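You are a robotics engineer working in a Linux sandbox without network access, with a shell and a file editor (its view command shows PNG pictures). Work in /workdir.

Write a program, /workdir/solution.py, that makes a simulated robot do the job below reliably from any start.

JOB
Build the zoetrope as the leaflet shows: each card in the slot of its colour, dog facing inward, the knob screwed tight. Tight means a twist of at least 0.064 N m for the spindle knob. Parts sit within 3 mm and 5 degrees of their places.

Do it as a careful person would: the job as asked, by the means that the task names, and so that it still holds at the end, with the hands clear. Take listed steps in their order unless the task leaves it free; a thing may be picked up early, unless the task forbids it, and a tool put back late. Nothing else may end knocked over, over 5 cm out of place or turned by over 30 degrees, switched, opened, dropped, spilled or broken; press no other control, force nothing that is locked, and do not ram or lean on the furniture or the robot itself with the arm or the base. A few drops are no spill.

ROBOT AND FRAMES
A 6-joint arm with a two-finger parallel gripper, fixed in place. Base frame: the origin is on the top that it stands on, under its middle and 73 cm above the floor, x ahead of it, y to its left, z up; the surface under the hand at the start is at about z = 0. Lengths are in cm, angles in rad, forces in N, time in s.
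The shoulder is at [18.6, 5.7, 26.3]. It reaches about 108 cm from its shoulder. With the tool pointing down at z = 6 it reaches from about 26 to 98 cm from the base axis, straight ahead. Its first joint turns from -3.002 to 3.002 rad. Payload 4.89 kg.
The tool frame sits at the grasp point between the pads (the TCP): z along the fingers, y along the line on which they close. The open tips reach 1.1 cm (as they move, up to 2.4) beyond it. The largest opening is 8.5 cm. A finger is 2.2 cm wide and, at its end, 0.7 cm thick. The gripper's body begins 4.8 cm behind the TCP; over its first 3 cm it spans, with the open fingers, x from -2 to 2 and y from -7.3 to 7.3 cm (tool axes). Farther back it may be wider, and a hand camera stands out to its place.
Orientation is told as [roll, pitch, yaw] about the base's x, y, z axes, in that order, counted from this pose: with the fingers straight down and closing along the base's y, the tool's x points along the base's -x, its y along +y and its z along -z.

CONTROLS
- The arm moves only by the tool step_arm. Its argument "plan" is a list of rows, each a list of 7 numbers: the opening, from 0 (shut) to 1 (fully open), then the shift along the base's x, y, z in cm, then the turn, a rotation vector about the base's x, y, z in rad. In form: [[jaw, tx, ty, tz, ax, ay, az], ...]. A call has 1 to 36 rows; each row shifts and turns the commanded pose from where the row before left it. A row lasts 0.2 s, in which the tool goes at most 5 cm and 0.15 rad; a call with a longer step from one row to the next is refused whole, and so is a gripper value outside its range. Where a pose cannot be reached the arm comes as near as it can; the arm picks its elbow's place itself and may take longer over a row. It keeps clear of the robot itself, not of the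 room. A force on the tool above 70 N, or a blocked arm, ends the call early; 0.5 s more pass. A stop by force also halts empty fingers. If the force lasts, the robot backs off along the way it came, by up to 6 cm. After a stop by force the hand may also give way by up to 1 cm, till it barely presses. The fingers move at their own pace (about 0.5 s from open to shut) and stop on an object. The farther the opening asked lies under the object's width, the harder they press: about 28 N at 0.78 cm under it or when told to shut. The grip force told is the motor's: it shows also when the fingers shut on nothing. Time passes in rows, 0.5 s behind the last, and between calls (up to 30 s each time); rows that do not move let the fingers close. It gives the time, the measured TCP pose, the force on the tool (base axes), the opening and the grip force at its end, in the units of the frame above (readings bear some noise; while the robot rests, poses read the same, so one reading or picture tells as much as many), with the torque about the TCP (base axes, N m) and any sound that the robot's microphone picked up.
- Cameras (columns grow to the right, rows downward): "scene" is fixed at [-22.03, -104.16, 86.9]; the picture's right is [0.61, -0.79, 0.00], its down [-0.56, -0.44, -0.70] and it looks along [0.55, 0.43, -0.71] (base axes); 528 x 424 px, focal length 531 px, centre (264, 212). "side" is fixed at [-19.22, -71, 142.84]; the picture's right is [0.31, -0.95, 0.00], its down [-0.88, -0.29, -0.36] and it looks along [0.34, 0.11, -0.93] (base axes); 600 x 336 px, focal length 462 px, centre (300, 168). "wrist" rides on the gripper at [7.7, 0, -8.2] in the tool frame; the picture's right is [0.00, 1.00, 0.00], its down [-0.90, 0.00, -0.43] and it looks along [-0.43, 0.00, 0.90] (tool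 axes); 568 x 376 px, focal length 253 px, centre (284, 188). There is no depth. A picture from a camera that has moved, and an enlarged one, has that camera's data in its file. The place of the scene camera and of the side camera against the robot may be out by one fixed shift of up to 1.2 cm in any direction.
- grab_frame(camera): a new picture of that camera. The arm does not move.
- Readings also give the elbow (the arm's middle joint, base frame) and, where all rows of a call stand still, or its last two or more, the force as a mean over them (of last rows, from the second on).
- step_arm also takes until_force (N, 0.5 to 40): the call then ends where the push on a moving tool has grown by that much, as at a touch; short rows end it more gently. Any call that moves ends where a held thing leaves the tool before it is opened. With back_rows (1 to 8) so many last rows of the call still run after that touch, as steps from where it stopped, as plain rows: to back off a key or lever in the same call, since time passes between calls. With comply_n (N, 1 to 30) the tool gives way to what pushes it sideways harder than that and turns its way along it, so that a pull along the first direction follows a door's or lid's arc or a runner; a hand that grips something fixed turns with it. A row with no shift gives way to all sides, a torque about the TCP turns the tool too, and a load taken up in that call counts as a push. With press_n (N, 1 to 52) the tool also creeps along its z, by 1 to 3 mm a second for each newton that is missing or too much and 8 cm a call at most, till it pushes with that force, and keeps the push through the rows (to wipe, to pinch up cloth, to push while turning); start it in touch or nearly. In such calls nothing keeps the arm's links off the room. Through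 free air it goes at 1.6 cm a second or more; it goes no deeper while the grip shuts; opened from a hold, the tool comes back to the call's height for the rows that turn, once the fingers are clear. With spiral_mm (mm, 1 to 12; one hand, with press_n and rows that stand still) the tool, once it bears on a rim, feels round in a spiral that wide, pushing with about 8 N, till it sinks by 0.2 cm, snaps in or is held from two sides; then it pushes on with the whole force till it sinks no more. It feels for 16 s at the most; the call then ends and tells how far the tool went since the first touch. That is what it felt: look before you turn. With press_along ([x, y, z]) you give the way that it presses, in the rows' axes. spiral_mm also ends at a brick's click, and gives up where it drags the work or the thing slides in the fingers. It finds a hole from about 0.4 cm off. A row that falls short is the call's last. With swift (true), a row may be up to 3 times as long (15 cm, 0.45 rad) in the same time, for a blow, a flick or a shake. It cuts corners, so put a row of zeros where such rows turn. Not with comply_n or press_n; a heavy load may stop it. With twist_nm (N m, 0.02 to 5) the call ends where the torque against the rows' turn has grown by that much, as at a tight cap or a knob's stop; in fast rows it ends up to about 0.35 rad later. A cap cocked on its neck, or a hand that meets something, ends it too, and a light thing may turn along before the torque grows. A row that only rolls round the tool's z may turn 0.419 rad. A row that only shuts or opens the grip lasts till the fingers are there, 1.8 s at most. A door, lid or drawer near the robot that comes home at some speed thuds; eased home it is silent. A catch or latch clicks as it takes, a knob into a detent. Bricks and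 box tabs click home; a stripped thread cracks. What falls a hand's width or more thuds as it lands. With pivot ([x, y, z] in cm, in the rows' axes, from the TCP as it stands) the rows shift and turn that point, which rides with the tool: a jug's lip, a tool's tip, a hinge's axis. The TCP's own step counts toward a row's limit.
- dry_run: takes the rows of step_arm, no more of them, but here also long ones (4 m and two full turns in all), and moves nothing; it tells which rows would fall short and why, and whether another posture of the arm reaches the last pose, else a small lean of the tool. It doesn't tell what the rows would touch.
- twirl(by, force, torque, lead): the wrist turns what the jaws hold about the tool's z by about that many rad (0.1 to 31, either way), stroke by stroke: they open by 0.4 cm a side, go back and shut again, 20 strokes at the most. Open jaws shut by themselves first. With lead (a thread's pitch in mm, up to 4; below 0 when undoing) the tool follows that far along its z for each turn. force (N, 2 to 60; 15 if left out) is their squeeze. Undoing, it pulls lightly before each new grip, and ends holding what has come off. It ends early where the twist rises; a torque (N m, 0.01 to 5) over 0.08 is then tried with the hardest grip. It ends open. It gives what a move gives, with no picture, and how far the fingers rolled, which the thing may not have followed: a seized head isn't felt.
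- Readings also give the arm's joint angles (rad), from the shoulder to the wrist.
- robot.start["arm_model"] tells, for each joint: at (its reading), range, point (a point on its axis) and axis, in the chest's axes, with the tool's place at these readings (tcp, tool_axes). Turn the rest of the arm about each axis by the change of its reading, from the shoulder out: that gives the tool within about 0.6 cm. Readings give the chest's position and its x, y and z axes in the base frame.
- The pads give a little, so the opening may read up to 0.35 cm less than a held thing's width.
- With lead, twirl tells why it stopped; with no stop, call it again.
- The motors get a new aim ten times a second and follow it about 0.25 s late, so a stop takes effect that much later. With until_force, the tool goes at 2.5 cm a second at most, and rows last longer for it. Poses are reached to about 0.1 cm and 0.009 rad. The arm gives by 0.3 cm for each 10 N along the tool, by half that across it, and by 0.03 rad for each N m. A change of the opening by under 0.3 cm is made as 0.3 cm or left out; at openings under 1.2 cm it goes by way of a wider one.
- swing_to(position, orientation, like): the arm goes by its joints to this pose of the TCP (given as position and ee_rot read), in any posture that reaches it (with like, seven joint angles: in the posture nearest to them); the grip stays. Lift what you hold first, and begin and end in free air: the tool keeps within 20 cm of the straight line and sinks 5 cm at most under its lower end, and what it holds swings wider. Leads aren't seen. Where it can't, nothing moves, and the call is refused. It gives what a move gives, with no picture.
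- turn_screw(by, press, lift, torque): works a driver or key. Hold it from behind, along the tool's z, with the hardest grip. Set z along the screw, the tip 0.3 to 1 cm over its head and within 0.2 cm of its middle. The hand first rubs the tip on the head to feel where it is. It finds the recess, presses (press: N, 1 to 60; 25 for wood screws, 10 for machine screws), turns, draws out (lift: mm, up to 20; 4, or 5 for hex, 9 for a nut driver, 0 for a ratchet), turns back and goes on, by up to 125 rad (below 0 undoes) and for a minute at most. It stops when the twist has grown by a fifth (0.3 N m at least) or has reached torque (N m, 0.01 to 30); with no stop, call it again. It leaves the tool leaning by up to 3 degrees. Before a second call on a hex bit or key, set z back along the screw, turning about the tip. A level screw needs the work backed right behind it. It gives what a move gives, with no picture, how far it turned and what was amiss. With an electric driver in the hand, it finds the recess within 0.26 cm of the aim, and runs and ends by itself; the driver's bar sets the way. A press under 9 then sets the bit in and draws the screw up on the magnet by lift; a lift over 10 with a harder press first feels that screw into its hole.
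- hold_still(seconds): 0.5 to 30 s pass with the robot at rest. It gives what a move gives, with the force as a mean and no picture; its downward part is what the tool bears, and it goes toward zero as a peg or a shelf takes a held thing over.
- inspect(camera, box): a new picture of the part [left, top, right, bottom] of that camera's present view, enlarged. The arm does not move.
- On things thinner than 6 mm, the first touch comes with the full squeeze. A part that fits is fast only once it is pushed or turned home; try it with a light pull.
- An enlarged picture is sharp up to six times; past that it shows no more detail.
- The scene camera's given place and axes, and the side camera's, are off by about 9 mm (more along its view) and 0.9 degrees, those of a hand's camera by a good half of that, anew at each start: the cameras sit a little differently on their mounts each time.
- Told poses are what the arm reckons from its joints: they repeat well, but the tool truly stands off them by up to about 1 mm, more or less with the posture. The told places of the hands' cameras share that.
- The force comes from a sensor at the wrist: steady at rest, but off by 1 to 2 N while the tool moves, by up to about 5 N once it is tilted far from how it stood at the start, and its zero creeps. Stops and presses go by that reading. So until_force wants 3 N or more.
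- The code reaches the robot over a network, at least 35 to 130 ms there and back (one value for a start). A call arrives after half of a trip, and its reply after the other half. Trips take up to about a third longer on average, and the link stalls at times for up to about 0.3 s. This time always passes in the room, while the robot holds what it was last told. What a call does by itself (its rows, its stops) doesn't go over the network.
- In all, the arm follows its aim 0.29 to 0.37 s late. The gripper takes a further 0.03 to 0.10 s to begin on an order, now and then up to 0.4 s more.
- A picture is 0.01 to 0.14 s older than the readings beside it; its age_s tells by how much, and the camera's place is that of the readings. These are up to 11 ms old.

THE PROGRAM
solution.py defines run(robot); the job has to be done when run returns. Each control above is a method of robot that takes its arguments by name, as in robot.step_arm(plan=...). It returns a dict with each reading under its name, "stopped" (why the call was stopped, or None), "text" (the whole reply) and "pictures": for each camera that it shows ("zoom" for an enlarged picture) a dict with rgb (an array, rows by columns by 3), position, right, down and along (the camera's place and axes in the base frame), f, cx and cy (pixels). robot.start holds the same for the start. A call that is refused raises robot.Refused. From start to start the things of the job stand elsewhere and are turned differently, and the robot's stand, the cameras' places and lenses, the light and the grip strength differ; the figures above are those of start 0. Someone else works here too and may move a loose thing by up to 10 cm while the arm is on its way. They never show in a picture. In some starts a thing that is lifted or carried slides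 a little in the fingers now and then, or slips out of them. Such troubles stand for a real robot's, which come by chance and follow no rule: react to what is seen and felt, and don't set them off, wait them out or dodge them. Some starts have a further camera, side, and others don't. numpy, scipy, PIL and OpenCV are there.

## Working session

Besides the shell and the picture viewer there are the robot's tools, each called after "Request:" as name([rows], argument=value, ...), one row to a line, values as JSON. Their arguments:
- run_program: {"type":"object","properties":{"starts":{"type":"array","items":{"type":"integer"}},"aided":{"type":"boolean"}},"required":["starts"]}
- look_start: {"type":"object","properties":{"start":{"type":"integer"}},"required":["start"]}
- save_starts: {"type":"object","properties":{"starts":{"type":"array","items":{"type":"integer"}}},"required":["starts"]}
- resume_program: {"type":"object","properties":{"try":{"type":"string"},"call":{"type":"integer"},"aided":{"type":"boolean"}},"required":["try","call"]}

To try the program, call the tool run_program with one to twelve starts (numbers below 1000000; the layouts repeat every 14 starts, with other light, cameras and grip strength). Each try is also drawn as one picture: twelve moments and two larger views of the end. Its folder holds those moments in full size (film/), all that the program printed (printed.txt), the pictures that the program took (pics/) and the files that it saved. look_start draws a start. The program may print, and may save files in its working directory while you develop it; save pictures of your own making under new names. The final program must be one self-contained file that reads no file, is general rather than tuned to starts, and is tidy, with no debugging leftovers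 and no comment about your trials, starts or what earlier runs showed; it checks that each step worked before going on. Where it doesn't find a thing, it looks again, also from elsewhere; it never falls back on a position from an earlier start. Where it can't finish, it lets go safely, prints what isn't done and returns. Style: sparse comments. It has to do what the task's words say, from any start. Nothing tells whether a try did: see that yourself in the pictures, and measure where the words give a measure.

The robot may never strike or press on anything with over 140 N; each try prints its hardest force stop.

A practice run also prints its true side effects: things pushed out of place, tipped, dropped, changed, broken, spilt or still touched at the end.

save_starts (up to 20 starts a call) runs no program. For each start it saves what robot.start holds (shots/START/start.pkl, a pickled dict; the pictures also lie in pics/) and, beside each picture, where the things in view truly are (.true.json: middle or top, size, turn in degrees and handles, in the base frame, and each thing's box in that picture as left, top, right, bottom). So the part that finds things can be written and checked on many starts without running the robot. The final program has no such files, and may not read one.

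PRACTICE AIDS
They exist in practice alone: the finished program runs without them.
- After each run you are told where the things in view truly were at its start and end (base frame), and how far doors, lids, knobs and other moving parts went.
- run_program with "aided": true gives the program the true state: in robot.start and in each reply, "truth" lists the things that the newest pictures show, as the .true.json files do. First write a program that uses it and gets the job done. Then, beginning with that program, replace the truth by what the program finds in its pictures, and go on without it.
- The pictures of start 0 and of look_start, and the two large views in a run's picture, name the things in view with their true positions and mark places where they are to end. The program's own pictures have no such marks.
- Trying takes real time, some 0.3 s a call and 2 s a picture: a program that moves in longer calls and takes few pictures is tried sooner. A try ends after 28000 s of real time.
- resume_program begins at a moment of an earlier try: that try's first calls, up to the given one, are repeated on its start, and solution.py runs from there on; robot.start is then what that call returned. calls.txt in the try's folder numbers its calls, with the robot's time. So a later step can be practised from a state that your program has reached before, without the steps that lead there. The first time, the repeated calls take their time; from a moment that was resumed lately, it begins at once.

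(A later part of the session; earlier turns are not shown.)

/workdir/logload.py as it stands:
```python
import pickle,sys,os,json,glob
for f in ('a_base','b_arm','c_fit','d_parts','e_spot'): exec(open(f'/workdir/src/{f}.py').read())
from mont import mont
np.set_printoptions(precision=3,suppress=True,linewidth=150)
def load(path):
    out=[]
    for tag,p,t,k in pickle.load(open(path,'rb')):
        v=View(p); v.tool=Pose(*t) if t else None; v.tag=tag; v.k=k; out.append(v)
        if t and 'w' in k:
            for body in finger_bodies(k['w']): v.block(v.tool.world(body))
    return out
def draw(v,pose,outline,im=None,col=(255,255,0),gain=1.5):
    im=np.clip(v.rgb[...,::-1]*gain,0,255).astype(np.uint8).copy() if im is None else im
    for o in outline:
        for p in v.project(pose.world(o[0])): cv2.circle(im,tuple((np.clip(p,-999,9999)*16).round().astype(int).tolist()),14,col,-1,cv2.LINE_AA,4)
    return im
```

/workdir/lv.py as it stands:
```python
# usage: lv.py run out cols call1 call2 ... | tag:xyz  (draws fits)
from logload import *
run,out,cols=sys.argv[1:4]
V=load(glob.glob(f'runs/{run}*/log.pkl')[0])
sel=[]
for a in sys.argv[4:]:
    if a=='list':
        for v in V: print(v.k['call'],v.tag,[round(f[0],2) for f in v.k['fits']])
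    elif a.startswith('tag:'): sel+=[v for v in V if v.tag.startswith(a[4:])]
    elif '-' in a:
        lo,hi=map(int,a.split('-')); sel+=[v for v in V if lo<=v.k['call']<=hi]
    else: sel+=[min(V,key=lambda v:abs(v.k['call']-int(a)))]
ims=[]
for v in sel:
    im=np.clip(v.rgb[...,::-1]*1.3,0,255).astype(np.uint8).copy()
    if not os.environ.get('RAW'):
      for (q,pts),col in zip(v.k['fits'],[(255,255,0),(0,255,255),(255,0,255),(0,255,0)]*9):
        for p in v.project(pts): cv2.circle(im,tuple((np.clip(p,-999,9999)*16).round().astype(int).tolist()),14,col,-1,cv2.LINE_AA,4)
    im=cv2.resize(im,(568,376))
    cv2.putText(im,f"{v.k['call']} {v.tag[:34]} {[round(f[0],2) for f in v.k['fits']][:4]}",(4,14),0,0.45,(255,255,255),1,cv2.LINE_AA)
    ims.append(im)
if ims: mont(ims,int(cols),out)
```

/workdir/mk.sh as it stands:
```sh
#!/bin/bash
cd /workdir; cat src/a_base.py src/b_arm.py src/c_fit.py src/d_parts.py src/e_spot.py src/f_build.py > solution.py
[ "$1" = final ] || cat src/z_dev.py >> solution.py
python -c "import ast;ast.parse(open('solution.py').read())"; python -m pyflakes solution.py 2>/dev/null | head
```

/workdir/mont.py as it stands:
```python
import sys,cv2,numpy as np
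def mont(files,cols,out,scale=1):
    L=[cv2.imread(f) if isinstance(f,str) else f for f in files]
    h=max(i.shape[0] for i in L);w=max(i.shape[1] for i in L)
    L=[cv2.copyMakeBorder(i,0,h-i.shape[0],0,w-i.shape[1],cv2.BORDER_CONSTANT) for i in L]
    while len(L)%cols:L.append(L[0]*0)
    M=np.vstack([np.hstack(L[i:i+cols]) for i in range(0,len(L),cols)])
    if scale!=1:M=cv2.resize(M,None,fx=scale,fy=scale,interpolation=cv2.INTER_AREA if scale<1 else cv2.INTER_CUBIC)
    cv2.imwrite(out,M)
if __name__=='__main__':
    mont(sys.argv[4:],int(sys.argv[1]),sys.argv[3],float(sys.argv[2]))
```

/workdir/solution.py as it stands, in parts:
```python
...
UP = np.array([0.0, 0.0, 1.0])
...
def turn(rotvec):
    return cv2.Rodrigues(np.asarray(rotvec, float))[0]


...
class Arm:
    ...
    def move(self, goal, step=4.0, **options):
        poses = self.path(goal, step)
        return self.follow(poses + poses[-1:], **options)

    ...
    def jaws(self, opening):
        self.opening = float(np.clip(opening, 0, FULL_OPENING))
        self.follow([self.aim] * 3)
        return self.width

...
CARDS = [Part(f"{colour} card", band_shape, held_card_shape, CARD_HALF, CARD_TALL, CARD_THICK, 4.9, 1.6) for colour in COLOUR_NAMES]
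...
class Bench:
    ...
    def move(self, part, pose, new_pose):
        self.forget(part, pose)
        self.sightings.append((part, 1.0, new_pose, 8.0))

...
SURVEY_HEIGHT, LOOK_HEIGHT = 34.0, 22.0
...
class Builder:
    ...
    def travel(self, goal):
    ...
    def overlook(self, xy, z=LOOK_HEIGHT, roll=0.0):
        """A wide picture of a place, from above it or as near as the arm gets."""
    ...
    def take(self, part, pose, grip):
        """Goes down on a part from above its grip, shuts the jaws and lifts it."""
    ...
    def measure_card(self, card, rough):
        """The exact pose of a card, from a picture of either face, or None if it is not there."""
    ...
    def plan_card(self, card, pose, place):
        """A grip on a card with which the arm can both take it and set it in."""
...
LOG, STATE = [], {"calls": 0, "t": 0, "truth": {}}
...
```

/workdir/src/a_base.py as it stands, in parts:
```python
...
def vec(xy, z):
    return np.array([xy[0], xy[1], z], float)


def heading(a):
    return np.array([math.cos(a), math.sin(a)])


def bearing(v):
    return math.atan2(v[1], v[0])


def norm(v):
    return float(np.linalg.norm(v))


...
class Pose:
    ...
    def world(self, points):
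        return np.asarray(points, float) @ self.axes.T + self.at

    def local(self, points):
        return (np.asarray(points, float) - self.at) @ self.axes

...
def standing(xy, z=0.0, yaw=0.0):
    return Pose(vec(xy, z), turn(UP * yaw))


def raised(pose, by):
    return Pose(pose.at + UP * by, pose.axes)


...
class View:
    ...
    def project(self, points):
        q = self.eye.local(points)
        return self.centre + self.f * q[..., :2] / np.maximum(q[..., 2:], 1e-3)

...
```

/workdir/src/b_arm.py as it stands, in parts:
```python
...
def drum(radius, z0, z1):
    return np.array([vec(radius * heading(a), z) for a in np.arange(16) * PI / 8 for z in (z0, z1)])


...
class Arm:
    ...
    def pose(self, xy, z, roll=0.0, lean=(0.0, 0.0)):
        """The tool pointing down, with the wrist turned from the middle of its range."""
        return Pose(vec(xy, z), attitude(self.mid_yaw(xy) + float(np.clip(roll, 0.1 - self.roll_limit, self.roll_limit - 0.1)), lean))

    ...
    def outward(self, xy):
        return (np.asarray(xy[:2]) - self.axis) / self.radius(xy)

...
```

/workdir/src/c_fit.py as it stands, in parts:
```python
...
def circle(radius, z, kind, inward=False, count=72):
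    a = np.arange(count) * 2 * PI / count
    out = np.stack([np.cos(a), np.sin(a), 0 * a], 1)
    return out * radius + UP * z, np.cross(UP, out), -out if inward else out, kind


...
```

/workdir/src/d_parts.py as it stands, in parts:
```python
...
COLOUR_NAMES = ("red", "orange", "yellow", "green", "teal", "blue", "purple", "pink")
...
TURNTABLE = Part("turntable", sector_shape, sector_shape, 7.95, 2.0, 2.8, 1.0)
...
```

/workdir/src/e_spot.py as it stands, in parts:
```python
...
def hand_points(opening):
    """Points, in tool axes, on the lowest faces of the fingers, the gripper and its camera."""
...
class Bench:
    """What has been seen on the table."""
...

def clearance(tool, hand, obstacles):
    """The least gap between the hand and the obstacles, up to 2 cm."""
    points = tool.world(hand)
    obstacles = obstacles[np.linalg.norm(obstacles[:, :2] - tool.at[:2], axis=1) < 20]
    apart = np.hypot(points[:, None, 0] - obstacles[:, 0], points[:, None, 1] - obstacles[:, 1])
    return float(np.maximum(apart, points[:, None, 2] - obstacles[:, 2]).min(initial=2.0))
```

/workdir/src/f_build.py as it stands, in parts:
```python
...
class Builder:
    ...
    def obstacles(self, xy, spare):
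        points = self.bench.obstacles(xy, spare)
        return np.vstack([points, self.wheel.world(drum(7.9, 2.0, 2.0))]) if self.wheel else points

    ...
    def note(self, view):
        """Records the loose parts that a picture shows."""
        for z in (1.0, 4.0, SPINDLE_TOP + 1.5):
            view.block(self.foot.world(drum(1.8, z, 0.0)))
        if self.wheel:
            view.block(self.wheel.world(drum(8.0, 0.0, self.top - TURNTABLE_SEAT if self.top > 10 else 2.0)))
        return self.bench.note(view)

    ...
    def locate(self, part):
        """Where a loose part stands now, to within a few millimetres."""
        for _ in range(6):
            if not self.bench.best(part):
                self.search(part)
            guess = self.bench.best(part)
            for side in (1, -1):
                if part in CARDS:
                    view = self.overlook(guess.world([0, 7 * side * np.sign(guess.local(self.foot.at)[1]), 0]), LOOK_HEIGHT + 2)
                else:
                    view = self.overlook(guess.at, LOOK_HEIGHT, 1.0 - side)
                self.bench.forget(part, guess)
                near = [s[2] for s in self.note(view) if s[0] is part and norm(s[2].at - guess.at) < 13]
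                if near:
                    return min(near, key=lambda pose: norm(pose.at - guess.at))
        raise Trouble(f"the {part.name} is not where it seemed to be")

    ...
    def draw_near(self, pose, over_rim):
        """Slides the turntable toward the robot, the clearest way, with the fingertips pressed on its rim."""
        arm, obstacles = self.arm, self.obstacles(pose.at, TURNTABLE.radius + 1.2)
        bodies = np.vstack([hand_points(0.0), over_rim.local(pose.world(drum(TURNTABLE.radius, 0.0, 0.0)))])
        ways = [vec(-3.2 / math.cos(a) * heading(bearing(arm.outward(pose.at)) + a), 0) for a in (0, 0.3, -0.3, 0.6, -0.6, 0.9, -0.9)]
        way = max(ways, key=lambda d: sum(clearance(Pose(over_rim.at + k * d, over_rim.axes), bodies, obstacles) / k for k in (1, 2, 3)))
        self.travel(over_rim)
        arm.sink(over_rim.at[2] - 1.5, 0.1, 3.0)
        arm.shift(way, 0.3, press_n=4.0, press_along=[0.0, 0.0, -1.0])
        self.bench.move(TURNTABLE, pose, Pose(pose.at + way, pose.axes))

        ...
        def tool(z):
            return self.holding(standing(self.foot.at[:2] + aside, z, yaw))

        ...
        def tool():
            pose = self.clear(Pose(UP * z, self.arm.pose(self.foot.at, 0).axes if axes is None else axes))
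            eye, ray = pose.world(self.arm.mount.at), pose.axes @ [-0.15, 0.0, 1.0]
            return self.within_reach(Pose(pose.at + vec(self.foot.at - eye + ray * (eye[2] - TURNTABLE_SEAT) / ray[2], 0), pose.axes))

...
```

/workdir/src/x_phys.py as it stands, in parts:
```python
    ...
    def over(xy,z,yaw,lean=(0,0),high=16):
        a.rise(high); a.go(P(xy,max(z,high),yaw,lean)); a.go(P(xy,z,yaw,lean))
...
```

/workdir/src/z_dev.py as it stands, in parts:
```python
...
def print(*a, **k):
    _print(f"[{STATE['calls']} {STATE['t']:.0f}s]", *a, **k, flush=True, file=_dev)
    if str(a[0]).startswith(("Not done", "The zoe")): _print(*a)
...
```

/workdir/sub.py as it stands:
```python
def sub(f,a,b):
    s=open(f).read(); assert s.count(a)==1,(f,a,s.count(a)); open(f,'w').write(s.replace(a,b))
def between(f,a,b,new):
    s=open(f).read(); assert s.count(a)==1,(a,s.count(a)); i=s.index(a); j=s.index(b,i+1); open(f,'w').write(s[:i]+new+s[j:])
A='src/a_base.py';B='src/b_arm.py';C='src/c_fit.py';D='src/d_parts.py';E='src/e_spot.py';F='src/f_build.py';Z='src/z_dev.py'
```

```bash
cd /workdir; cat > t_drag.py <<'EOF'
from logload import *
V=load('runs/030_start55/log.pkl')
b=Bench(np.array([64.45,-28.75]))
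ims=[]
for v in V:
    print(v.k['call'],v.tag[:20],np.round(v.tool.at,1),[(x['name'][-5:],x['centre'][:2]) for x in v.k['truth'] if x['name'] in('card rack','slotted turntable') and x['centre'][0]>70])
    if v.tag.startswith('overlook'): b.note(v)
    if v.k['call'] in (96,173):
        T=[x for x in v.k['truth'] if x['name']=='slotted turntable'][0]; pose=standing(T['centre'])
        ob=b.obstacles(pose.at,9.15); over=raised(v.tool,-9)
        out=bearing(pose.at[:2]-[6,0]); disc=over.local(pose.world(drum(7.95,0,0)))
        for a in (0,.3,-.3,.6,-.6,.9,-.9):
            d=vec(-3.2/math.cos(a)*heading(out+a),0)
            print('  ',a,np.round(d,1),[[round(clearance(Pose(over.at+k*d,over.axes),h,ob),1) for k in (1,2,3)] for h in (hand_points(0.),disc)])
        im=np.zeros((400,400,3),np.uint8); P=lambda p:(int((p[0]-70)*8),int((-20-p[1])*8))
        for p in ob: cv2.circle(im,P(p),2,(0,int(min(255,p[2]*20)),120),-1)
        for p in over.world(hand_points(0.)): 
            if p[2]<11: cv2.circle(im,P(p),2,(255,200,0),-1)
        cv2.circle(im,P(pose.at),63,(255,255,255)); ims.append(im)
mont(ims,2,'/tmp/a.png')
EOF
python t_drag.py
```

```text
6 overlook/survey [ 64.3 -28.7  34.1] [('table', [104.3, -47.6])]
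9 overlook/survey [ 64.4 -29.   33.9] [('table', [104.3, -47.6])]
12 overlook/survey [ 64.5 -28.8  34. ] [('table', [104.3, -47.6])]
15 overlook/survey [ 64.5 -28.8  33.9] [('table', [104.3, -47.6])]
26 overlook/locate [ 86.4 -39.2  21.9] [('table', [104.3, -47.6]), (' rack', [85.3, -35.1])]
96 measure/pick/thread [ 97.9 -44.9  13.9] [('table', [104.3, -47.6]), (' rack', [85.3, -35.1])]
   0 [-2.9  1.4  0. ] [[1.1, 0.1, 0.1], [1.0, 0.4, 0.1]]
   0.3 [-3.3  0.5  0. ] [[0.8, 0.3, 0.1], [1.9, 0.2, 0.1]]
   -0.3 [-2.4  2.3  0. ] [[1.2, 0.1, 0.2], [0.6, 0.2, 0.0]]
   0.6 [-3.8 -0.6  0. ] [[0.6, 0.3, 0.4], [1.8, 1.0, 0.1]]
   -0.6 [-1.9  3.4  0. ] [[1.3, 0.2, 0.3], [1.2, 0.2, 0.3]]
   0.9 [-4.6 -2.2  0. ] [[0.3, 0.2, 2.0], [1.5, 0.8, 1.4]]
   -0.9 [-1.1  5.   0. ] [[1.3, 0.2, 0.2], [0.2, 0.3, 0.3]]
104 overlook/locate [ 81.2 -33.7  22. ] [('table', [101.9, -45.0]), (' rack', [85.3, -35.1])]
107 overlook/locate [ 81.2 -33.5  22. ] [('table', [101.9, -45.0]), (' rack', [85.3, -35.1])]
116 overlook/locate [ 86.6 -37.9  22. ] [('table', [101.9, -45.0]), (' rack', [85.3, -35.1])]
173 measure/pick/thread [ 95.8 -42.2  14.1] [('table', [101.9, -45.0]), (' rack', [85.3, -35.1])]
   0 [-2.9  1.4  0. ] [[0.0, 0.0, 0.0], [0.3, 0.3, 0.2]]
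   0.3 [-3.3  0.5  0. ] [[0.5, 0.1, 0.1], [0.3, 0.1, 0.3]]
   -0.3 [-2.5  2.3  0. ] [[0.2, 0.2, 0.1], [0.2, 0.2, 0.1]]
   0.6 [-3.8 -0.6  0. ] [[0.3, 0.1, 0.5], [0.2, 0.2, 0.1]]
   -0.6 [-2.   3.3  0. ] [[0.2, 0.2, 0.2], [0.3, 0.2, 0.2]]
   0.9 [-4.6 -2.3  0. ] [[0.2, 0.3, 2.0], [0.3, 0.3, 0.3]]
   -0.9 [-1.2  5.   0. ] [[0.4, 0.3, 0.8], [0.2, 0.3, 0.8]]
186 overlook/locate [ 84.2 -40.5  22. ] [('table', [97.5, -46.7]), (' rack', [84.0, -35.3])]
221 measure/pick/thread [ 96.4 -46.5  12.6] [('table', [97.5, -46.7]), (' rack', [84.0, -35.3])]
235 measure_hold/over_sp [ 63.2 -28.7  13.4] []
245 measure/measure_stan [ 64.5 -28.7  17.1] []
246 measure/threaded [ 64.5 -28.7  17.1] []
```

View /tmp/a.png

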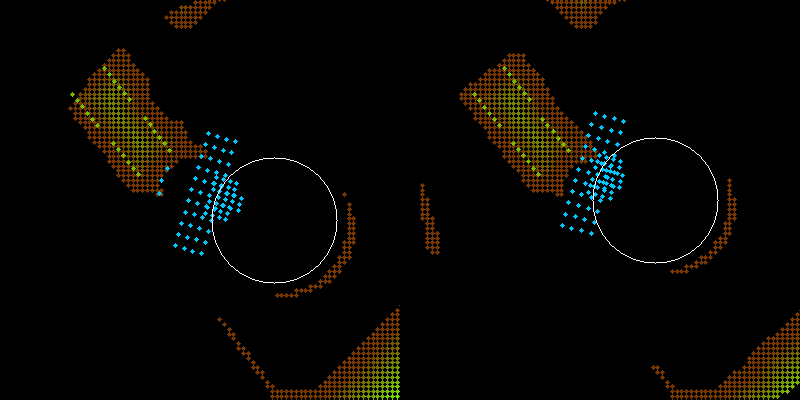

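```bash
cd /workdir; python - <<'EOF'
from sub import *
s=open(E).read(); i=s.index('def clearance')
open(E,'w').write(s[:i]+'''def gaps(tool, hand, obstacles):
    """How far each nearby obstacle is from the hand."""
    points = tool.world(hand)
    obstacles = obstacles[np.linalg.norm(obstacles[:, :2] - tool.at[:2], axis=1) < 20]
    apart = np.hypot(points[:, None, 0] - obstacles[:, 0], points[:, None, 1] - obstacles[:, 1])
    return np.maximum(apart, points[:, None, 2] - obstacles[:, 2]).min(0)


def clearance(tool, hand, obstacles):
    """The least gap between the hand and the obstacles, up to 2 cm."""
    return float(gaps(tool, hand, obstacles).min(initial=2.0))


def crowding(tool, hand, obstacles):
    """How much of the obstacles lies in the hand's way."""
    return float(np.maximum(1.6 - gaps(tool, hand, obstacles), 0).sum())
''')
sub(F,'''        ways = [vec(-3.2 / math.cos(a) * heading(bearing(arm.outward(pose.at)) + a), 0) for a in (0, 0.3, -0.3, 0.6, -0.6, 0.9, -0.9)]
        way = max(ways, key=lambda d: sum(clearance(Pose(over_rim.at + k * d, over_rim.axes), bodies, obstacles) / k for k in (1, 2, 3)))
''','''        ways = [vec(-4.0 * heading(bearing(arm.outward(pose.at)) + a), 0) for a in sorted(np.linspace(-1.35, 1.35, 9), key=abs)]
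        way = min(ways, key=lambda d: sum(crowding(Pose(over_rim.at + k * d, over_rim.axes), bodies, obstacles) / k for k in (1, 2)))
''')
EOF
python res.py 028_start55 'arm.rise(26); survey()
print(b.attempt("turntable", b.thread, b.threaded, TURNTABLE, TURNTABLE_SEAT))'
```

```text
(no output)
```

Request:
resume_program(try="028_start55", call=212, aided=true)

```text
start 55: the program ran to its end; ended at 415 s after 459 calls; force stops 0; side effects: none; picture: runs/031_start55/film.png
truly, at the start (base frame, cm): zoetrope foot middle [64.4, -28.7, 4.1], turned -179.0 degrees; picture card middle [59.7, -10.0, 5.5], turned -50.0 degrees; picture card middle [80.8, -33.6, 5.5], turned -51.0 degrees; picture card middle [58.4, -0.6, 5.5], turned -50.0 degrees; picture card middle [89.7, -36.7, 5.5], turned -51.0 degrees; picture card middle [54.6, -3.8, 5.5], turned -50.0 degrees; picture card middle [84.7, -30.5, 5.5], turned -51.0 degrees; picture card middle [85.8, -39.8, 5.5], turned -51.0 degrees; picture card middle [63.5, -6.8, 5.5], turned -50.0 degrees; slotted turntable middle [96.4, -51.4, 1.4], turned -137.0 degrees; rim ring middle [44.0, 10.4, 0.7], turned -41.0 degrees; bearing collar middle [57.5, -18.8, 0.9], turned -140.0 degrees; nylon washer middle [71.3, -44.1, 2.3], turned 105.0 degrees; nylon washer middle [72.7, -49.5, 2.3], turned 105.0 degrees; spindle knob middle [74.1, -17.4, 1.2], turned 41.0 degrees; card rack middle [59.1, -5.3, 1.5], turned -50.0 degrees
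truly, at the end (base frame, cm): zoetrope foot middle [64.5, -28.8, 4.1], turned -179.0 degrees; picture card middle [59.7, -10.0, 5.5], turned -50.0 degrees; picture card middle [80.8, -33.6, 5.5], turned -51.0 degrees; picture card middle [58.4, -0.6, 5.5], turned -50.0 degrees; picture card middle [89.7, -36.7, 5.5], turned -51.0 degrees; picture card middle [54.6, -3.8, 5.5], turned -50.0 degrees; picture card middle [84.7, -30.5, 5.5], turned -51.0 degrees; picture card middle [85.8, -39.8, 5.5], turned -51.0 degrees; picture card middle [63.5, -6.8, 5.5], turned -50.0 degrees; slotted turntable middle [64.5, -28.8, 5.5], turned -106.0 degrees; rim ring middle [44.0, 10.4, 0.7], turned -41.0 degrees; nylon washer middle [64.5, -28.8, 4.0], turned 119.0 degrees; nylon washer middle [72.7, -49.5, 2.3], turned 105.0 degrees; spindle knob middle [74.1, -17.4, 1.2], turned 41.0 degrees; peg block middle [72.0, -46.8, 1.3], turned -75.0 degrees; card rack middle [85.3, -35.1, 1.5], turned -51.0 degrees
```

```bash
cd /workdir; grep -E "draw_near|take|grip|Trouble|threaded" runs/031_start55/dev.txt | cut -c1-200 | head -40; python res.py 028_start54 'arm.rise(26); wheel_on(); survey()
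c = np.array([63.3, -28.4]); yaw = math.radians(-50)
b.overlook(c); b.overlook(c, 22, 2.0)
arm.opening = 6.2
b.travel(Pose(vec(c, 14), attitude(yaw + PI / 2 if abs(arm.roll(c, yaw + PI / 2)) < 2 else yaw - PI / 2)))
arm.look(vec(c, 0) + box((-7, 7), (-7, 7), (0,)))
g = np.array([59.0, -41.0])'
```

```text
[62 208s]    grip None
[94 208s]    grip (array([ 97.82, -44.6 ,   5.08]), -2.85, array([ 0.5 , -0.15]))
[96 220s]  > draw_near [104.28 -47.63   0.02] [ 97.68 -44.65   5.08]
[147 239s]    grip None
[172 239s]    grip (array([ 95.23, -45.7 ,   5.09]), -2.85, array([ 0.43, -0.14]))
[174 250s]  > draw_near [101.32 -48.76   0.03] [ 94.92 -45.67   5.09]
[224 270s]    grip None
[245 270s]    grip (array([ 93.49, -47.61,   5.08]), -2.85, array([ 0.34, -0.12]))
[247 281s]  > draw_near [ 99.3  -50.85   0.03] [ 93.17 -47.66   5.08]
[297 300s]    grip None
[316 300s]    grip (array([ 91.56, -49.07,   5.08]), -2.85, array([ 0.34, -0.13]))
[318 311s]  > draw_near [ 97.49 -52.4    0.03] [ 91.43 -49.08   5.08]
[368 330s]    grip None
[387 330s]    grip (array([ 89.55, -50.15,   5.08]), 2.85, array([ 0.2, -0.3]))
[389 341s]  > draw_near [ 95.24 -53.87   0.02] [ 89.56 -50.03   5.08]
[426 360s]    grip (array([ 90.22, -54.26,   3.59]), -2.56, array([ 0.45, -0.06]))
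[429 369s]  > take turntable [ 91.42 -54.33   0.04] [ 90.41 -54.2    3.59]
[459 415s]    threaded turntable True
```

Request:
resume_program(try="028_start54", call=440, aided=true)

```text
start 54: the program ran to its end; ended at 646 s after 31 calls; force stops 0; side effects: none; picture: runs/032_start54/film.png
truly, at the start (base frame, cm): zoetrope foot middle [50.8, -31.4, 4.1], turned -49.0 degrees; picture card middle [44.1, -14.5, 5.5], turned -14.0 degrees; picture card middle [67.8, -25.0, 5.5], turned -50.0 degrees; picture card middle [37.6, -7.7, 5.5], turned -14.0 degrees; picture card middle [76.8, -27.8, 5.5], turned -50.0 degrees; picture card middle [36.3, -12.5, 5.5], turned -14.0 degrees; picture card middle [71.7, -21.7, 5.5], turned -50.0 degrees; picture card middle [73.0, -31.1, 5.5], turned -50.0 degrees; picture card middle [45.3, -9.7, 5.5], turned -14.0 degrees; slotted turntable middle [94.5, -46.1, 1.4], turned 64.0 degrees; rim ring middle [25.9, 7.9, 0.7], turned -79.0 degrees; bearing collar middle [34.9, -26.9, 0.9], turned -1.0 degrees; nylon washer middle [65.4, -38.7, 2.3], turned 127.0 degrees; nylon washer middle [68.8, -43.1, 2.3], turned 127.0 degrees; spindle knob middle [50.9, -5.3, 1.2], turned 123.0 degrees; card rack middle [40.8, -11.1, 1.5], turned -14.0 degrees
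truly, at the end (base frame, cm): zoetrope foot middle [50.8, -31.4, 4.1], turned -59.0 degrees; picture card middle [46.5, -26.2, 8.6], turned 40.0 degrees; picture card middle [63.3, -28.4, 0.2], turned -50.0 degrees; picture card middle [37.6, -7.7, 5.5], turned -14.0 degrees; picture card middle [76.8, -27.8, 5.5], turned -50.0 degrees; picture card middle [36.3, -12.5, 5.5], turned -15.0 degrees; picture card middle [71.6, -21.7, 5.5], turned -50.0 degrees; picture card middle [73.0, -31.1, 5.5], turned -50.0 degrees; picture card middle [45.3, -9.7, 5.5], turned -14.0 degrees; slotted turntable middle [50.8, -31.4, 5.5], turned 40.0 degrees; rim ring middle [25.9, 7.9, 0.7], turned -79.0 degrees; bearing collar middle [50.8, -31.4, 2.9], turned 10.0 degrees; nylon washer middle [50.8, -31.4, 4.0], turned 112.0 degrees; nylon washer middle [50.8, -31.4, 7.1], turned 113.0 degrees; spindle knob middle [50.8, -31.4, 8.5], turned -43.0 degrees; card rack middle [72.3, -26.4, 1.5], turned -50.0 degrees
```

```bash
cd /workdir; cut -c1-200 runs/032_start54/dev.txt | tail; python lv.py 032_start54 /tmp/a.png 2 list | tail -3;  RAW=1 python lv.py 032_start54 /tmp/a.png 2 999 $(python lv.py 032_start54 /tmp/a.png 2 list | tail -3 | head -1 | cut -d' ' -f1)
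```

```text
[3 613s]  > refind_foot
[9 616s]      fit sector_shape [ 50.81 -31.42   4.11] q=1.00
[9 616s]  > survey
25 overlook/run/<module> []
28 overlook/run/<module> []
31 run/<module>/_run_code/_run_module_as_main []
```

View /tmp/a.png

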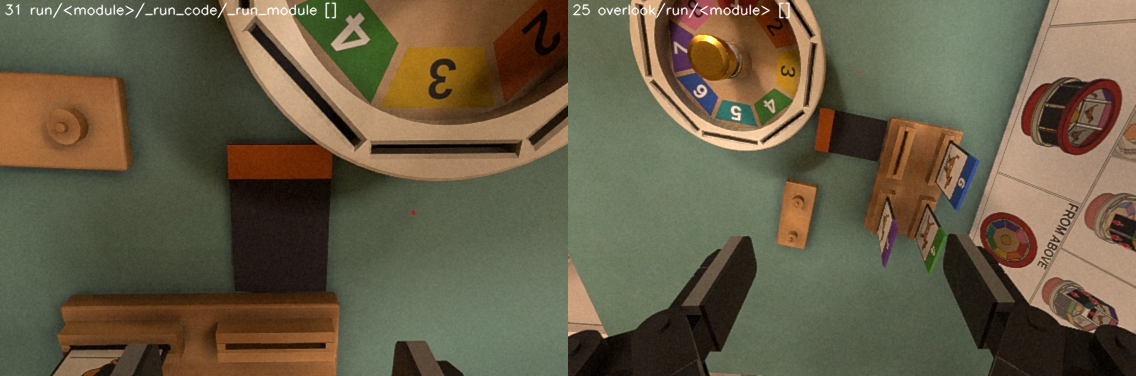

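```bash
cd /workdir; sed -i 's/        for _ in range(6):\n            rough/XX/' src/f_build.py; python - <<'EOF'
from sub import *
sub(F,'''        for _ in range(6):
            rough = self.locate(part)''','''        for _ in range(8 if part is TURNTABLE else 4):
            rough = self.locate(part)''')
EOF
python res.py 028_start54 'arm.rise(26)
def show(tag):
    arm.look()
    print(tag, "w", arm.width, arm.reply["finger_force"], arm.tool.at, arm.force, [(t["centre"], t["yaw"], t["tilt"], t["size"]) for t in STATE["last"] if "picture" in t["name"] and norm(np.array(t["centre"]) - arm.tool.at) < 7.5])
b.top = 12.5
c = np.array([63.3, -28.4]); yaw = math.radians(-50) + PI / 2
yaw += PI if abs(arm.roll(c, yaw)) > 2.5 else 0
arm.opening = 6.4
b.travel(Pose(vec(c, 8), attitude(yaw))); arm.trim(Pose(vec(c, 3.2), attitude(yaw)))
arm.sink(1.0, 0.1, 4.0); show("down")
arm.trim(Pose(vec(c, 0.04 + tip_reach(5.0)), attitude(yaw)))
arm.jaws(4.8); show("shut")
arm.rise(18, 1.0); show("up")
g = np.array([55.0, -50.0])
arm.go(Pose(vec(g, 18), attitude(yaw)), 2.0); arm.sink(1.0, 0.3, 4.0); show("laid")
arm.jaws(6.4); arm.rise(12); show("free")
u = -heading(math.radians(40)); yaw = math.radians(40); lean = 0.785
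p = g + u * 2.7
for yw in (yaw, yaw + PI):
    ax = attitude(yw, -u * lean)
    print("camera up?", ax[:, 0], arm.roll(p, yw))
    if ax[2, 0] > 0: break
grip = Pose(vec(p, 0.04 + 1.1 * math.sin(lean)) - ax[:, 2] * tip_reach(5.0) + vec(-u * 1.1 * math.cos(lean), 0), ax)
b.travel(raised(grip, 3)); arm.trim(raised(grip, 1)); arm.sink(grip.at[2] - 0.5, 0.1, 4.0); show("down2")
arm.trim(grip); arm.jaws(4.8); show("shut2")
arm.rise(20, 1.0); show("up2")
arm.go(Pose(arm.tool.at, attitude(yw, u * lean)), 2.0); show("turned")
arm.robot.grab_frame(camera="scene")
arm.sink(5.0, 0.2, 4.0); show("stood")
arm.jaws(6.4); arm.rise(16, 1.0); show("end")'
```

```text
(no output)
```

Request:
resume_program(try="028_start54", call=440, aided=true)

```text
start 54: the program ran to its end; ended at 720 s after 60 calls; force stops 0; side effects: none; picture: runs/033_start54/film.png
truly, at the start (base frame, cm): zoetrope foot middle [50.8, -31.4, 4.1], turned -49.0 degrees; picture card middle [44.1, -14.5, 5.5], turned -14.0 degrees; picture card middle [67.8, -25.0, 5.5], turned -50.0 degrees; picture card middle [37.6, -7.7, 5.5], turned -14.0 degrees; picture card middle [76.8, -27.8, 5.5], turned -50.0 degrees; picture card middle [36.3, -12.5, 5.5], turned -14.0 degrees; picture card middle [71.7, -21.7, 5.5], turned -50.0 degrees; picture card middle [73.0, -31.1, 5.5], turned -50.0 degrees; picture card middle [45.3, -9.7, 5.5], turned -14.0 degrees; slotted turntable middle [94.5, -46.1, 1.4], turned 64.0 degrees; rim ring middle [25.9, 7.9, 0.7], turned -79.0 degrees; bearing collar middle [34.9, -26.9, 0.9], turned -1.0 degrees; nylon washer middle [65.4, -38.7, 2.3], turned 127.0 degrees; nylon washer middle [68.8, -43.1, 2.3], turned 127.0 degrees; spindle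 knob middle [50.9, -5.3, 1.2], turned 123.0 degrees; card rack middle [40.8, -11.1, 1.5], turned -14.0 degrees
truly, at the end (base frame, cm): zoetrope foot middle [50.8, -31.4, 4.1], turned -59.0 degrees; picture card middle [46.5, -26.2, 8.6], turned 40.0 degrees; picture card middle [50.9, -53.6, 3.9], turned -50.0 degrees; picture card middle [37.6, -7.7, 5.5], turned -14.0 degrees; picture card middle [76.8, -27.8, 5.5], turned -50.0 degrees; picture card middle [36.3, -12.5, 5.5], turned -15.0 degrees; picture card middle [71.6, -21.7, 5.5], turned -50.0 degrees; picture card middle [73.0, -31.1, 5.5], turned -50.0 degrees; picture card middle [45.3, -9.7, 5.5], turned -14.0 degrees; slotted turntable middle [50.8, -31.4, 5.5], turned 40.0 degrees; rim ring middle [25.9, 7.9, 0.7], turned -79.0 degrees; nylon washer middle [50.8, -31.4, 7.1], turned 113.0 degrees; spindle knob middle [50.8, -31.4, 8.5], turned -43.0 degrees; peg block middle [67.1, -40.9, 1.3], turned -53.0 degrees; card rack middle [72.3, -26.4, 1.5], turned -50.0 degrees
```

```bash
cd /workdir; cut -c1-220 runs/033_start54/dev.txt | tail -24
```

```text
[12 631s]    ! ['stopped in row 17: the force on the tool changed by as much as was ask'] [63.33, -28.46, 1.82] F [-0.3, -0.1, 0.4] w 6.45
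[13 631s] down w 6.45 0.4 [ 63.33 -28.46   1.82] [-0.3 -0.1  0.4] [([63.3, -28.4, 0.2], -50.0, 90, [5.0, 0.3, 7.8])]
[21 639s] shut w 4.99 18.1 [ 63.28 -28.31   2.15] [-0.7  0.6  1.6] [([63.2, -28.3, 0.2], -50.0, 90, [5.0, 0.3, 7.8])]
[23 643s] up w 4.99 18.2 [ 63.28 -28.33  17.96] [-0.2 -0.2 -0.6] [([63.2, -28.4, 16.0], -50.0, 90, [5.0, 0.3, 7.8])]
[26 659s]    ! ['stopped in row 19: the force on the tool changed by as much as was ask'] [55.01, -50.05, 2.13] F [0.1, -0.1, 0.8] w 4.99
[27 659s] laid w 4.99 17.9 [ 55.01 -50.05   2.13] [ 0.1 -0.1  0.8] [([54.9, -50.1, 0.2], -50.0, 90, [5.0, 0.3, 7.8])]
[30 662s] free w 6.4 0.0 [ 54.98 -50.06  12.04] [ 0.  -0.9 -0.9] []
[30 662s] camera up? [-0.54 -0.45 -0.71] 1.7248526813277874
[30 662s] camera up? [0.54 0.45 0.71] -1.416739972262004
[40 685s]    ! ['stopped in row 16: the force on the tool changed by as much as was ask'] [52.44, -52.24, 2.1] F [1.0, 1.3, 0.0] w 6.45
[41 685s] down2 w 6.45 0.0 [ 52.44 -52.24   2.1 ] [1.  1.3 0. ] [([55.0, -50.1, 0.2], -50.0, 90, [5.0, 0.3, 7.8])]
[49 693s] shut2 w 4.99 17.7 [ 52.36 -52.16   2.3 ] [ 1.2  0.8 -0.7] [([55.0, -50.0, 0.2], -50.0, 90, [5.0, 0.3, 7.8])]
[51 698s] up2 w 4.99 18.3 [ 52.39 -52.12  19.93] [ 0.8  1.1 -1.2] [([55.0, -50.0, 17.8], -50.0, 90, [5.0, 0.3, 7.8])]
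[53 701s] turned w 4.99 18.1 [ 52.38 -52.2   19.78] [-2.7 -2.9 -0.4] [([50.8, -53.6, 16.4], -50.0, 1, [5.0, 0.3, 7.8])]
[56 716s]    ! ['stopped in row 29: the force on the tool changed by as much as was ask'] [52.42, -52.2, 7.31] F [-1.9, -3.1, 0.7] w 4.99
[57 716s] stood w 4.99 18.1 [ 52.42 -52.2    7.31] [-1.9 -3.1  0.7] [([50.9, -53.6, 3.9], -50.0, 1, [5.0, 0.3, 7.8])]
[60 720s] end w 6.4 0.1 [ 52.35 -52.1   16.06] [-2.1 -3.4 -0.3] []
```

```bash
cd /workdir; cat > src/x_drop.py <<'EOF'

STATE["extra"] = 4000
_rng = np.random.default_rng(5)
def set_card(self, k):
    arm, card = self.arm, CARDS[k]
    self.top = 12.5
    pose = self.measure_card(card, self.locate(card))
    grip = self.plan_card(card, pose, pose)
    arm.opening = 2.0
    self.travel(raised(grip, card.tall - card.tips + 1.0))
    self.take(card, pose, grip)
    d = heading(bearing(self.foot.at - pose.at) + _rng.uniform(-0.7, 0.7)) * _rng.uniform(0.3, 7)
    arm.move(Pose(arm.tool.at + vec(d, -2.9), turn(UP * _rng.uniform(-0.3, 0.3)) @ arm.tool.axes))
    arm.jaws(1.0); self.part = None
    xy = arm.tool.at[:2].copy()
    for roll in (0.0, 2.1, -2.1):
        self.overlook(xy, LOOK_HEIGHT, roll); LOG[-1][3]["drop"] = (k, xy, pose.at)
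    if k == 7: raise RuntimeError("enough")
Builder.set_card = set_card
Builder.card_stands = lambda s, k: True
def fit_knob(self): self.tight = True
Builder.fit_knob = fit_knob
EOF
./mk.sh; cat src/x_drop.py >> solution.py
```

```text
(no output)
```

Request:
run_program(starts=[54,61,62], aided=true)

```text
start 54: the program ran to its end; ended at 466 s after 396 calls; force stops 0; side effects: none; picture: runs/034_start54/film.png
truly, at the start (base frame, cm): zoetrope foot middle [50.8, -31.4, 4.1], turned -49.0 degrees; picture card middle [44.1, -14.5, 5.5], turned -14.0 degrees; picture card middle [67.8, -25.0, 5.5], turned -50.0 degrees; picture card middle [37.6, -7.7, 5.5], turned -14.0 degrees; picture card middle [76.8, -27.8, 5.5], turned -50.0 degrees; picture card middle [36.3, -12.5, 5.5], turned -14.0 degrees; picture card middle [71.7, -21.7, 5.5], turned -50.0 degrees; picture card middle [73.0, -31.1, 5.5], turned -50.0 degrees; picture card middle [45.3, -9.7, 5.5], turned -14.0 degrees; slotted turntable middle [94.5, -46.1, 1.4], turned 64.0 degrees; rim ring middle [25.9, 7.9, 0.7], turned -79.0 degrees; bearing collar middle [34.9, -26.9, 0.9], turned -1.0 degrees; nylon washer middle [65.4, -38.7, 2.3], turned 127.0 degrees; nylon washer middle [68.8, -43.1, 2.3], turned 127.0 degrees; spindle knob middle [50.9, -5.3, 1.2], turned 123.0 degrees; card rack middle [40.8, -11.1, 1.5], turned -14.0 degrees
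truly, at the end (base frame, cm): zoetrope foot middle [50.8, -31.4, 4.1], turned -49.0 degrees; picture card middle [48.9, -15.4, 1.8], turned 6.0 degrees; picture card middle [67.2, -25.0, 6.9], turned -54.0 degrees; picture card middle [37.0, -10.1, 5.8], turned -14.0 degrees; picture card middle [72.0, -25.3, 3.3], turned 40.0 degrees; picture card middle [36.3, -12.7, 5.5], turned -14.0 degrees; picture card middle [71.8, -21.6, 5.5], turned -50.0 degrees; picture card middle [45.3, -9.7, 5.5], turned -14.0 degrees; slotted turntable middle [50.8, -31.4, 5.5], turned 50.0 degrees; rim ring middle [25.9, 7.9, 0.7], turned -79.0 degrees; nylon washer middle [50.7, -31.4, 4.0], turned 124.0 degrees; nylon washer middle [50.8, -31.4, 7.1], turned 121.0 degrees; spindle knob middle [50.9, -5.3, 1.2], turned 123.0 degrees; card rack middle [40.8, -11.1, 1.5], turned -14.0 degrees; card rack middle [72.3, -26.4, 1.5], turned -50.0 degrees; peg block middle [67.1, -40.9, 1.3], turned -53.0 degrees
CRASH

start 61: the program ran to its end; ended at 635 s after 560 calls; force stops 0; side effects: none; picture: runs/034_start61/film.png
truly, at the start (base frame, cm): zoetrope foot middle [16.0, -54.8, 4.1], turned -55.0 degrees; picture card middle [29.3, -42.8, 5.5], turned -93.0 degrees; picture card middle [29.9, -70.2, 5.5], turned -93.0 degrees; picture card middle [34.7, -35.1, 5.5], turned -93.0 degrees; picture card middle [34.5, -78.4, 5.5], turned -93.0 degrees; picture card middle [29.7, -34.8, 5.5], turned -93.0 degrees; picture card middle [34.8, -70.4, 5.5], turned -93.0 degrees; picture card middle [29.5, -78.2, 5.5], turned -93.0 degrees; picture card middle [34.3, -43.1, 5.5], turned -93.0 degrees; slotted turntable middle [14.7, -96.6, 1.4],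 turned -53.0 degrees; rim ring middle [31.8, -17.6, 0.7], turned -143.0 degrees; bearing collar middle [31.0, -62.7, 0.9], turned 107.0 degrees; nylon washer middle [21.4, -72.4, 2.3], turned 93.0 degrees; nylon washer middle [21.7, -78.0, 2.3], turned 93.0 degrees; spindle knob middle [31.7, -53.6, 1.2], turned -14.0 degrees; card rack middle [32.0, -38.9, 1.5], turned -93.0 degrees
truly, at the end (base frame, cm): zoetrope foot middle [16.0, -54.9, 4.1], turned -55.0 degrees; picture card middle [24.6, -47.7, 3.3], turned -65.0 degrees; picture card middle [32.5, -69.8, 5.8], turned -93.0 degrees; picture card middle [34.4, -35.5, 6.9], turned -108.0 degrees; picture card middle [25.7, -71.0, 1.0], turned 8.0 degrees; picture card middle [25.4, -40.0, 3.9], turned -79.0 degrees; picture card middle [35.2, -70.4, 5.5], turned -93.0 degrees; picture card middle [24.7, -83.3, 0.8], turned -5.0 degrees; picture card middle [37.6, -43.8, 2.0], turned -89.0 degrees; slotted turntable middle [16.0, -54.8, 5.5], turned -53.0 degrees; rim ring middle [31.8, -17.6, 0.7], turned -143.0 degrees; bearing collar middle [16.0, -54.9, 2.9], turned 93.0 degrees; nylon washer middle [16.0, -54.9, 4.0], turned 63.0 degrees; nylon washer middle [16.0, -54.9, 7.1], turned 39.0 degrees; spindle knob middle [31.7, -53.6, 1.2], turned -14.0 degrees; card rack middle [32.1, -39.0, 1.5], turned -93.0 degrees
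CRASH

start 62: the program ran to its end; ended at 599 s after 506 calls; force stops 0; side effects: none; picture: runs/034_start62/film.png
truly, at the start (base frame, cm): zoetrope foot middle [31.0, -61.9, 4.1], turned -16.0 degrees; picture card middle [25.0, -40.2, 5.5], turned -106.0 degrees; picture card middle [34.4, -76.5, 5.5], turned -94.0 degrees; picture card middle [32.1, -34.0, 5.5], turned -106.0 degrees; picture card middle [38.9, -84.8, 5.5], turned -94.0 degrees; picture card middle [27.3, -32.6, 5.5], turned -106.0 degrees; picture card middle [39.4, -76.8, 5.5], turned -94.0 degrees; picture card middle [33.9, -84.5, 5.5], turned -94.0 degrees; picture card middle [29.8, -41.6, 5.5], turned -106.0 degrees; slotted turntable middle [16.8, -96.1, 1.4], turned 114.0 degrees; rim ring middle [45.2, -24.9, 0.7], turned -87.0 degrees; bearing collar middle [16.1, -57.8, 0.9], turned -48.0 degrees; nylon washer middle [15.8, -73.8, 2.3], turned 96.0 degrees; nylon washer middle [16.4, -79.4, 2.3], turned 96.0 degrees; spindle knob middle [11.1, -50.8, 1.2], turned 149.0 degrees; card rack middle [28.5, -37.1, 1.5], turned -106.0 degrees
truly, at the end (base frame, cm): zoetrope foot middle [31.0, -61.9, 4.1], turned -16.0 degrees; picture card middle [24.4, -47.7, 1.0], turned -43.0 degrees; picture card middle [34.5, -77.1, 6.0], turned -95.0 degrees; picture card middle [32.1, -34.0, 5.5], turned -106.0 degrees; picture card middle [38.7, -84.3, 6.9], turned -109.0 degrees; picture card middle [27.3, -32.5, 5.5], turned -106.0 degrees; picture card middle [41.6, -77.2, 2.3], turned -94.0 degrees; picture card middle [25.3, -80.7, 0.2], turned -63.0 degrees; picture card middle [31.3, -44.1, 3.9], turned -106.0 degrees; slotted turntable middle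 [31.0, -61.9, 5.5], turned 126.0 degrees; rim ring middle [45.2, -24.9, 0.7], turned -87.0 degrees; bearing collar middle [31.0, -61.9, 2.9], turned -35.0 degrees; nylon washer middle [31.0, -61.9, 4.0], turned 109.0 degrees; nylon washer middle [31.0, -61.9, 7.1], turned 125.0 degrees; spindle knob middle [11.1, -50.8, 1.2], turned 149.0 degrees; card rack middle [28.6, -37.1, 1.5], turned -106.0 degrees
CRASH
```

```bash
cd /workdir; grep -h Trouble runs/034*/dev.txt | cut -c1-150 | head; python - <<'EOF'
from logload import *
ims=[]
for f in sorted(glob.glob('runs/034*/log.pkl')):
    D=[v for v in load(f) if 'drop' in v.k]
    for v in D[::3]:
        k,xy,o=v.k['drop']
        p=v.project(vec(xy,2)); M=np.array([[1.,0,110-p[0]],[0,1,100-p[1]]])
        im=cv2.warpAffine(np.clip(v.rgb[...,::-1]*1.3,0,255).astype(np.uint8),M,(220,200)); cv2.putText(im,f"{f[14:16]} {COLOUR_NAMES[k]}",(4,14),0,0.5,(255,255,255)); ims.append(im)
mont(ims,6,'/tmp/a.png')
EOF
```

```text
[170 174s] Trouble with the turntable: it slipped out of the fingers
[484 539s] Trouble with the blue card: the fingers met something on the way to the blue card
[324 376s] Trouble with the yellow card: it slipped out of the fingers
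[391 453s] Trouble with the teal card: it slipped out of the fingers
```

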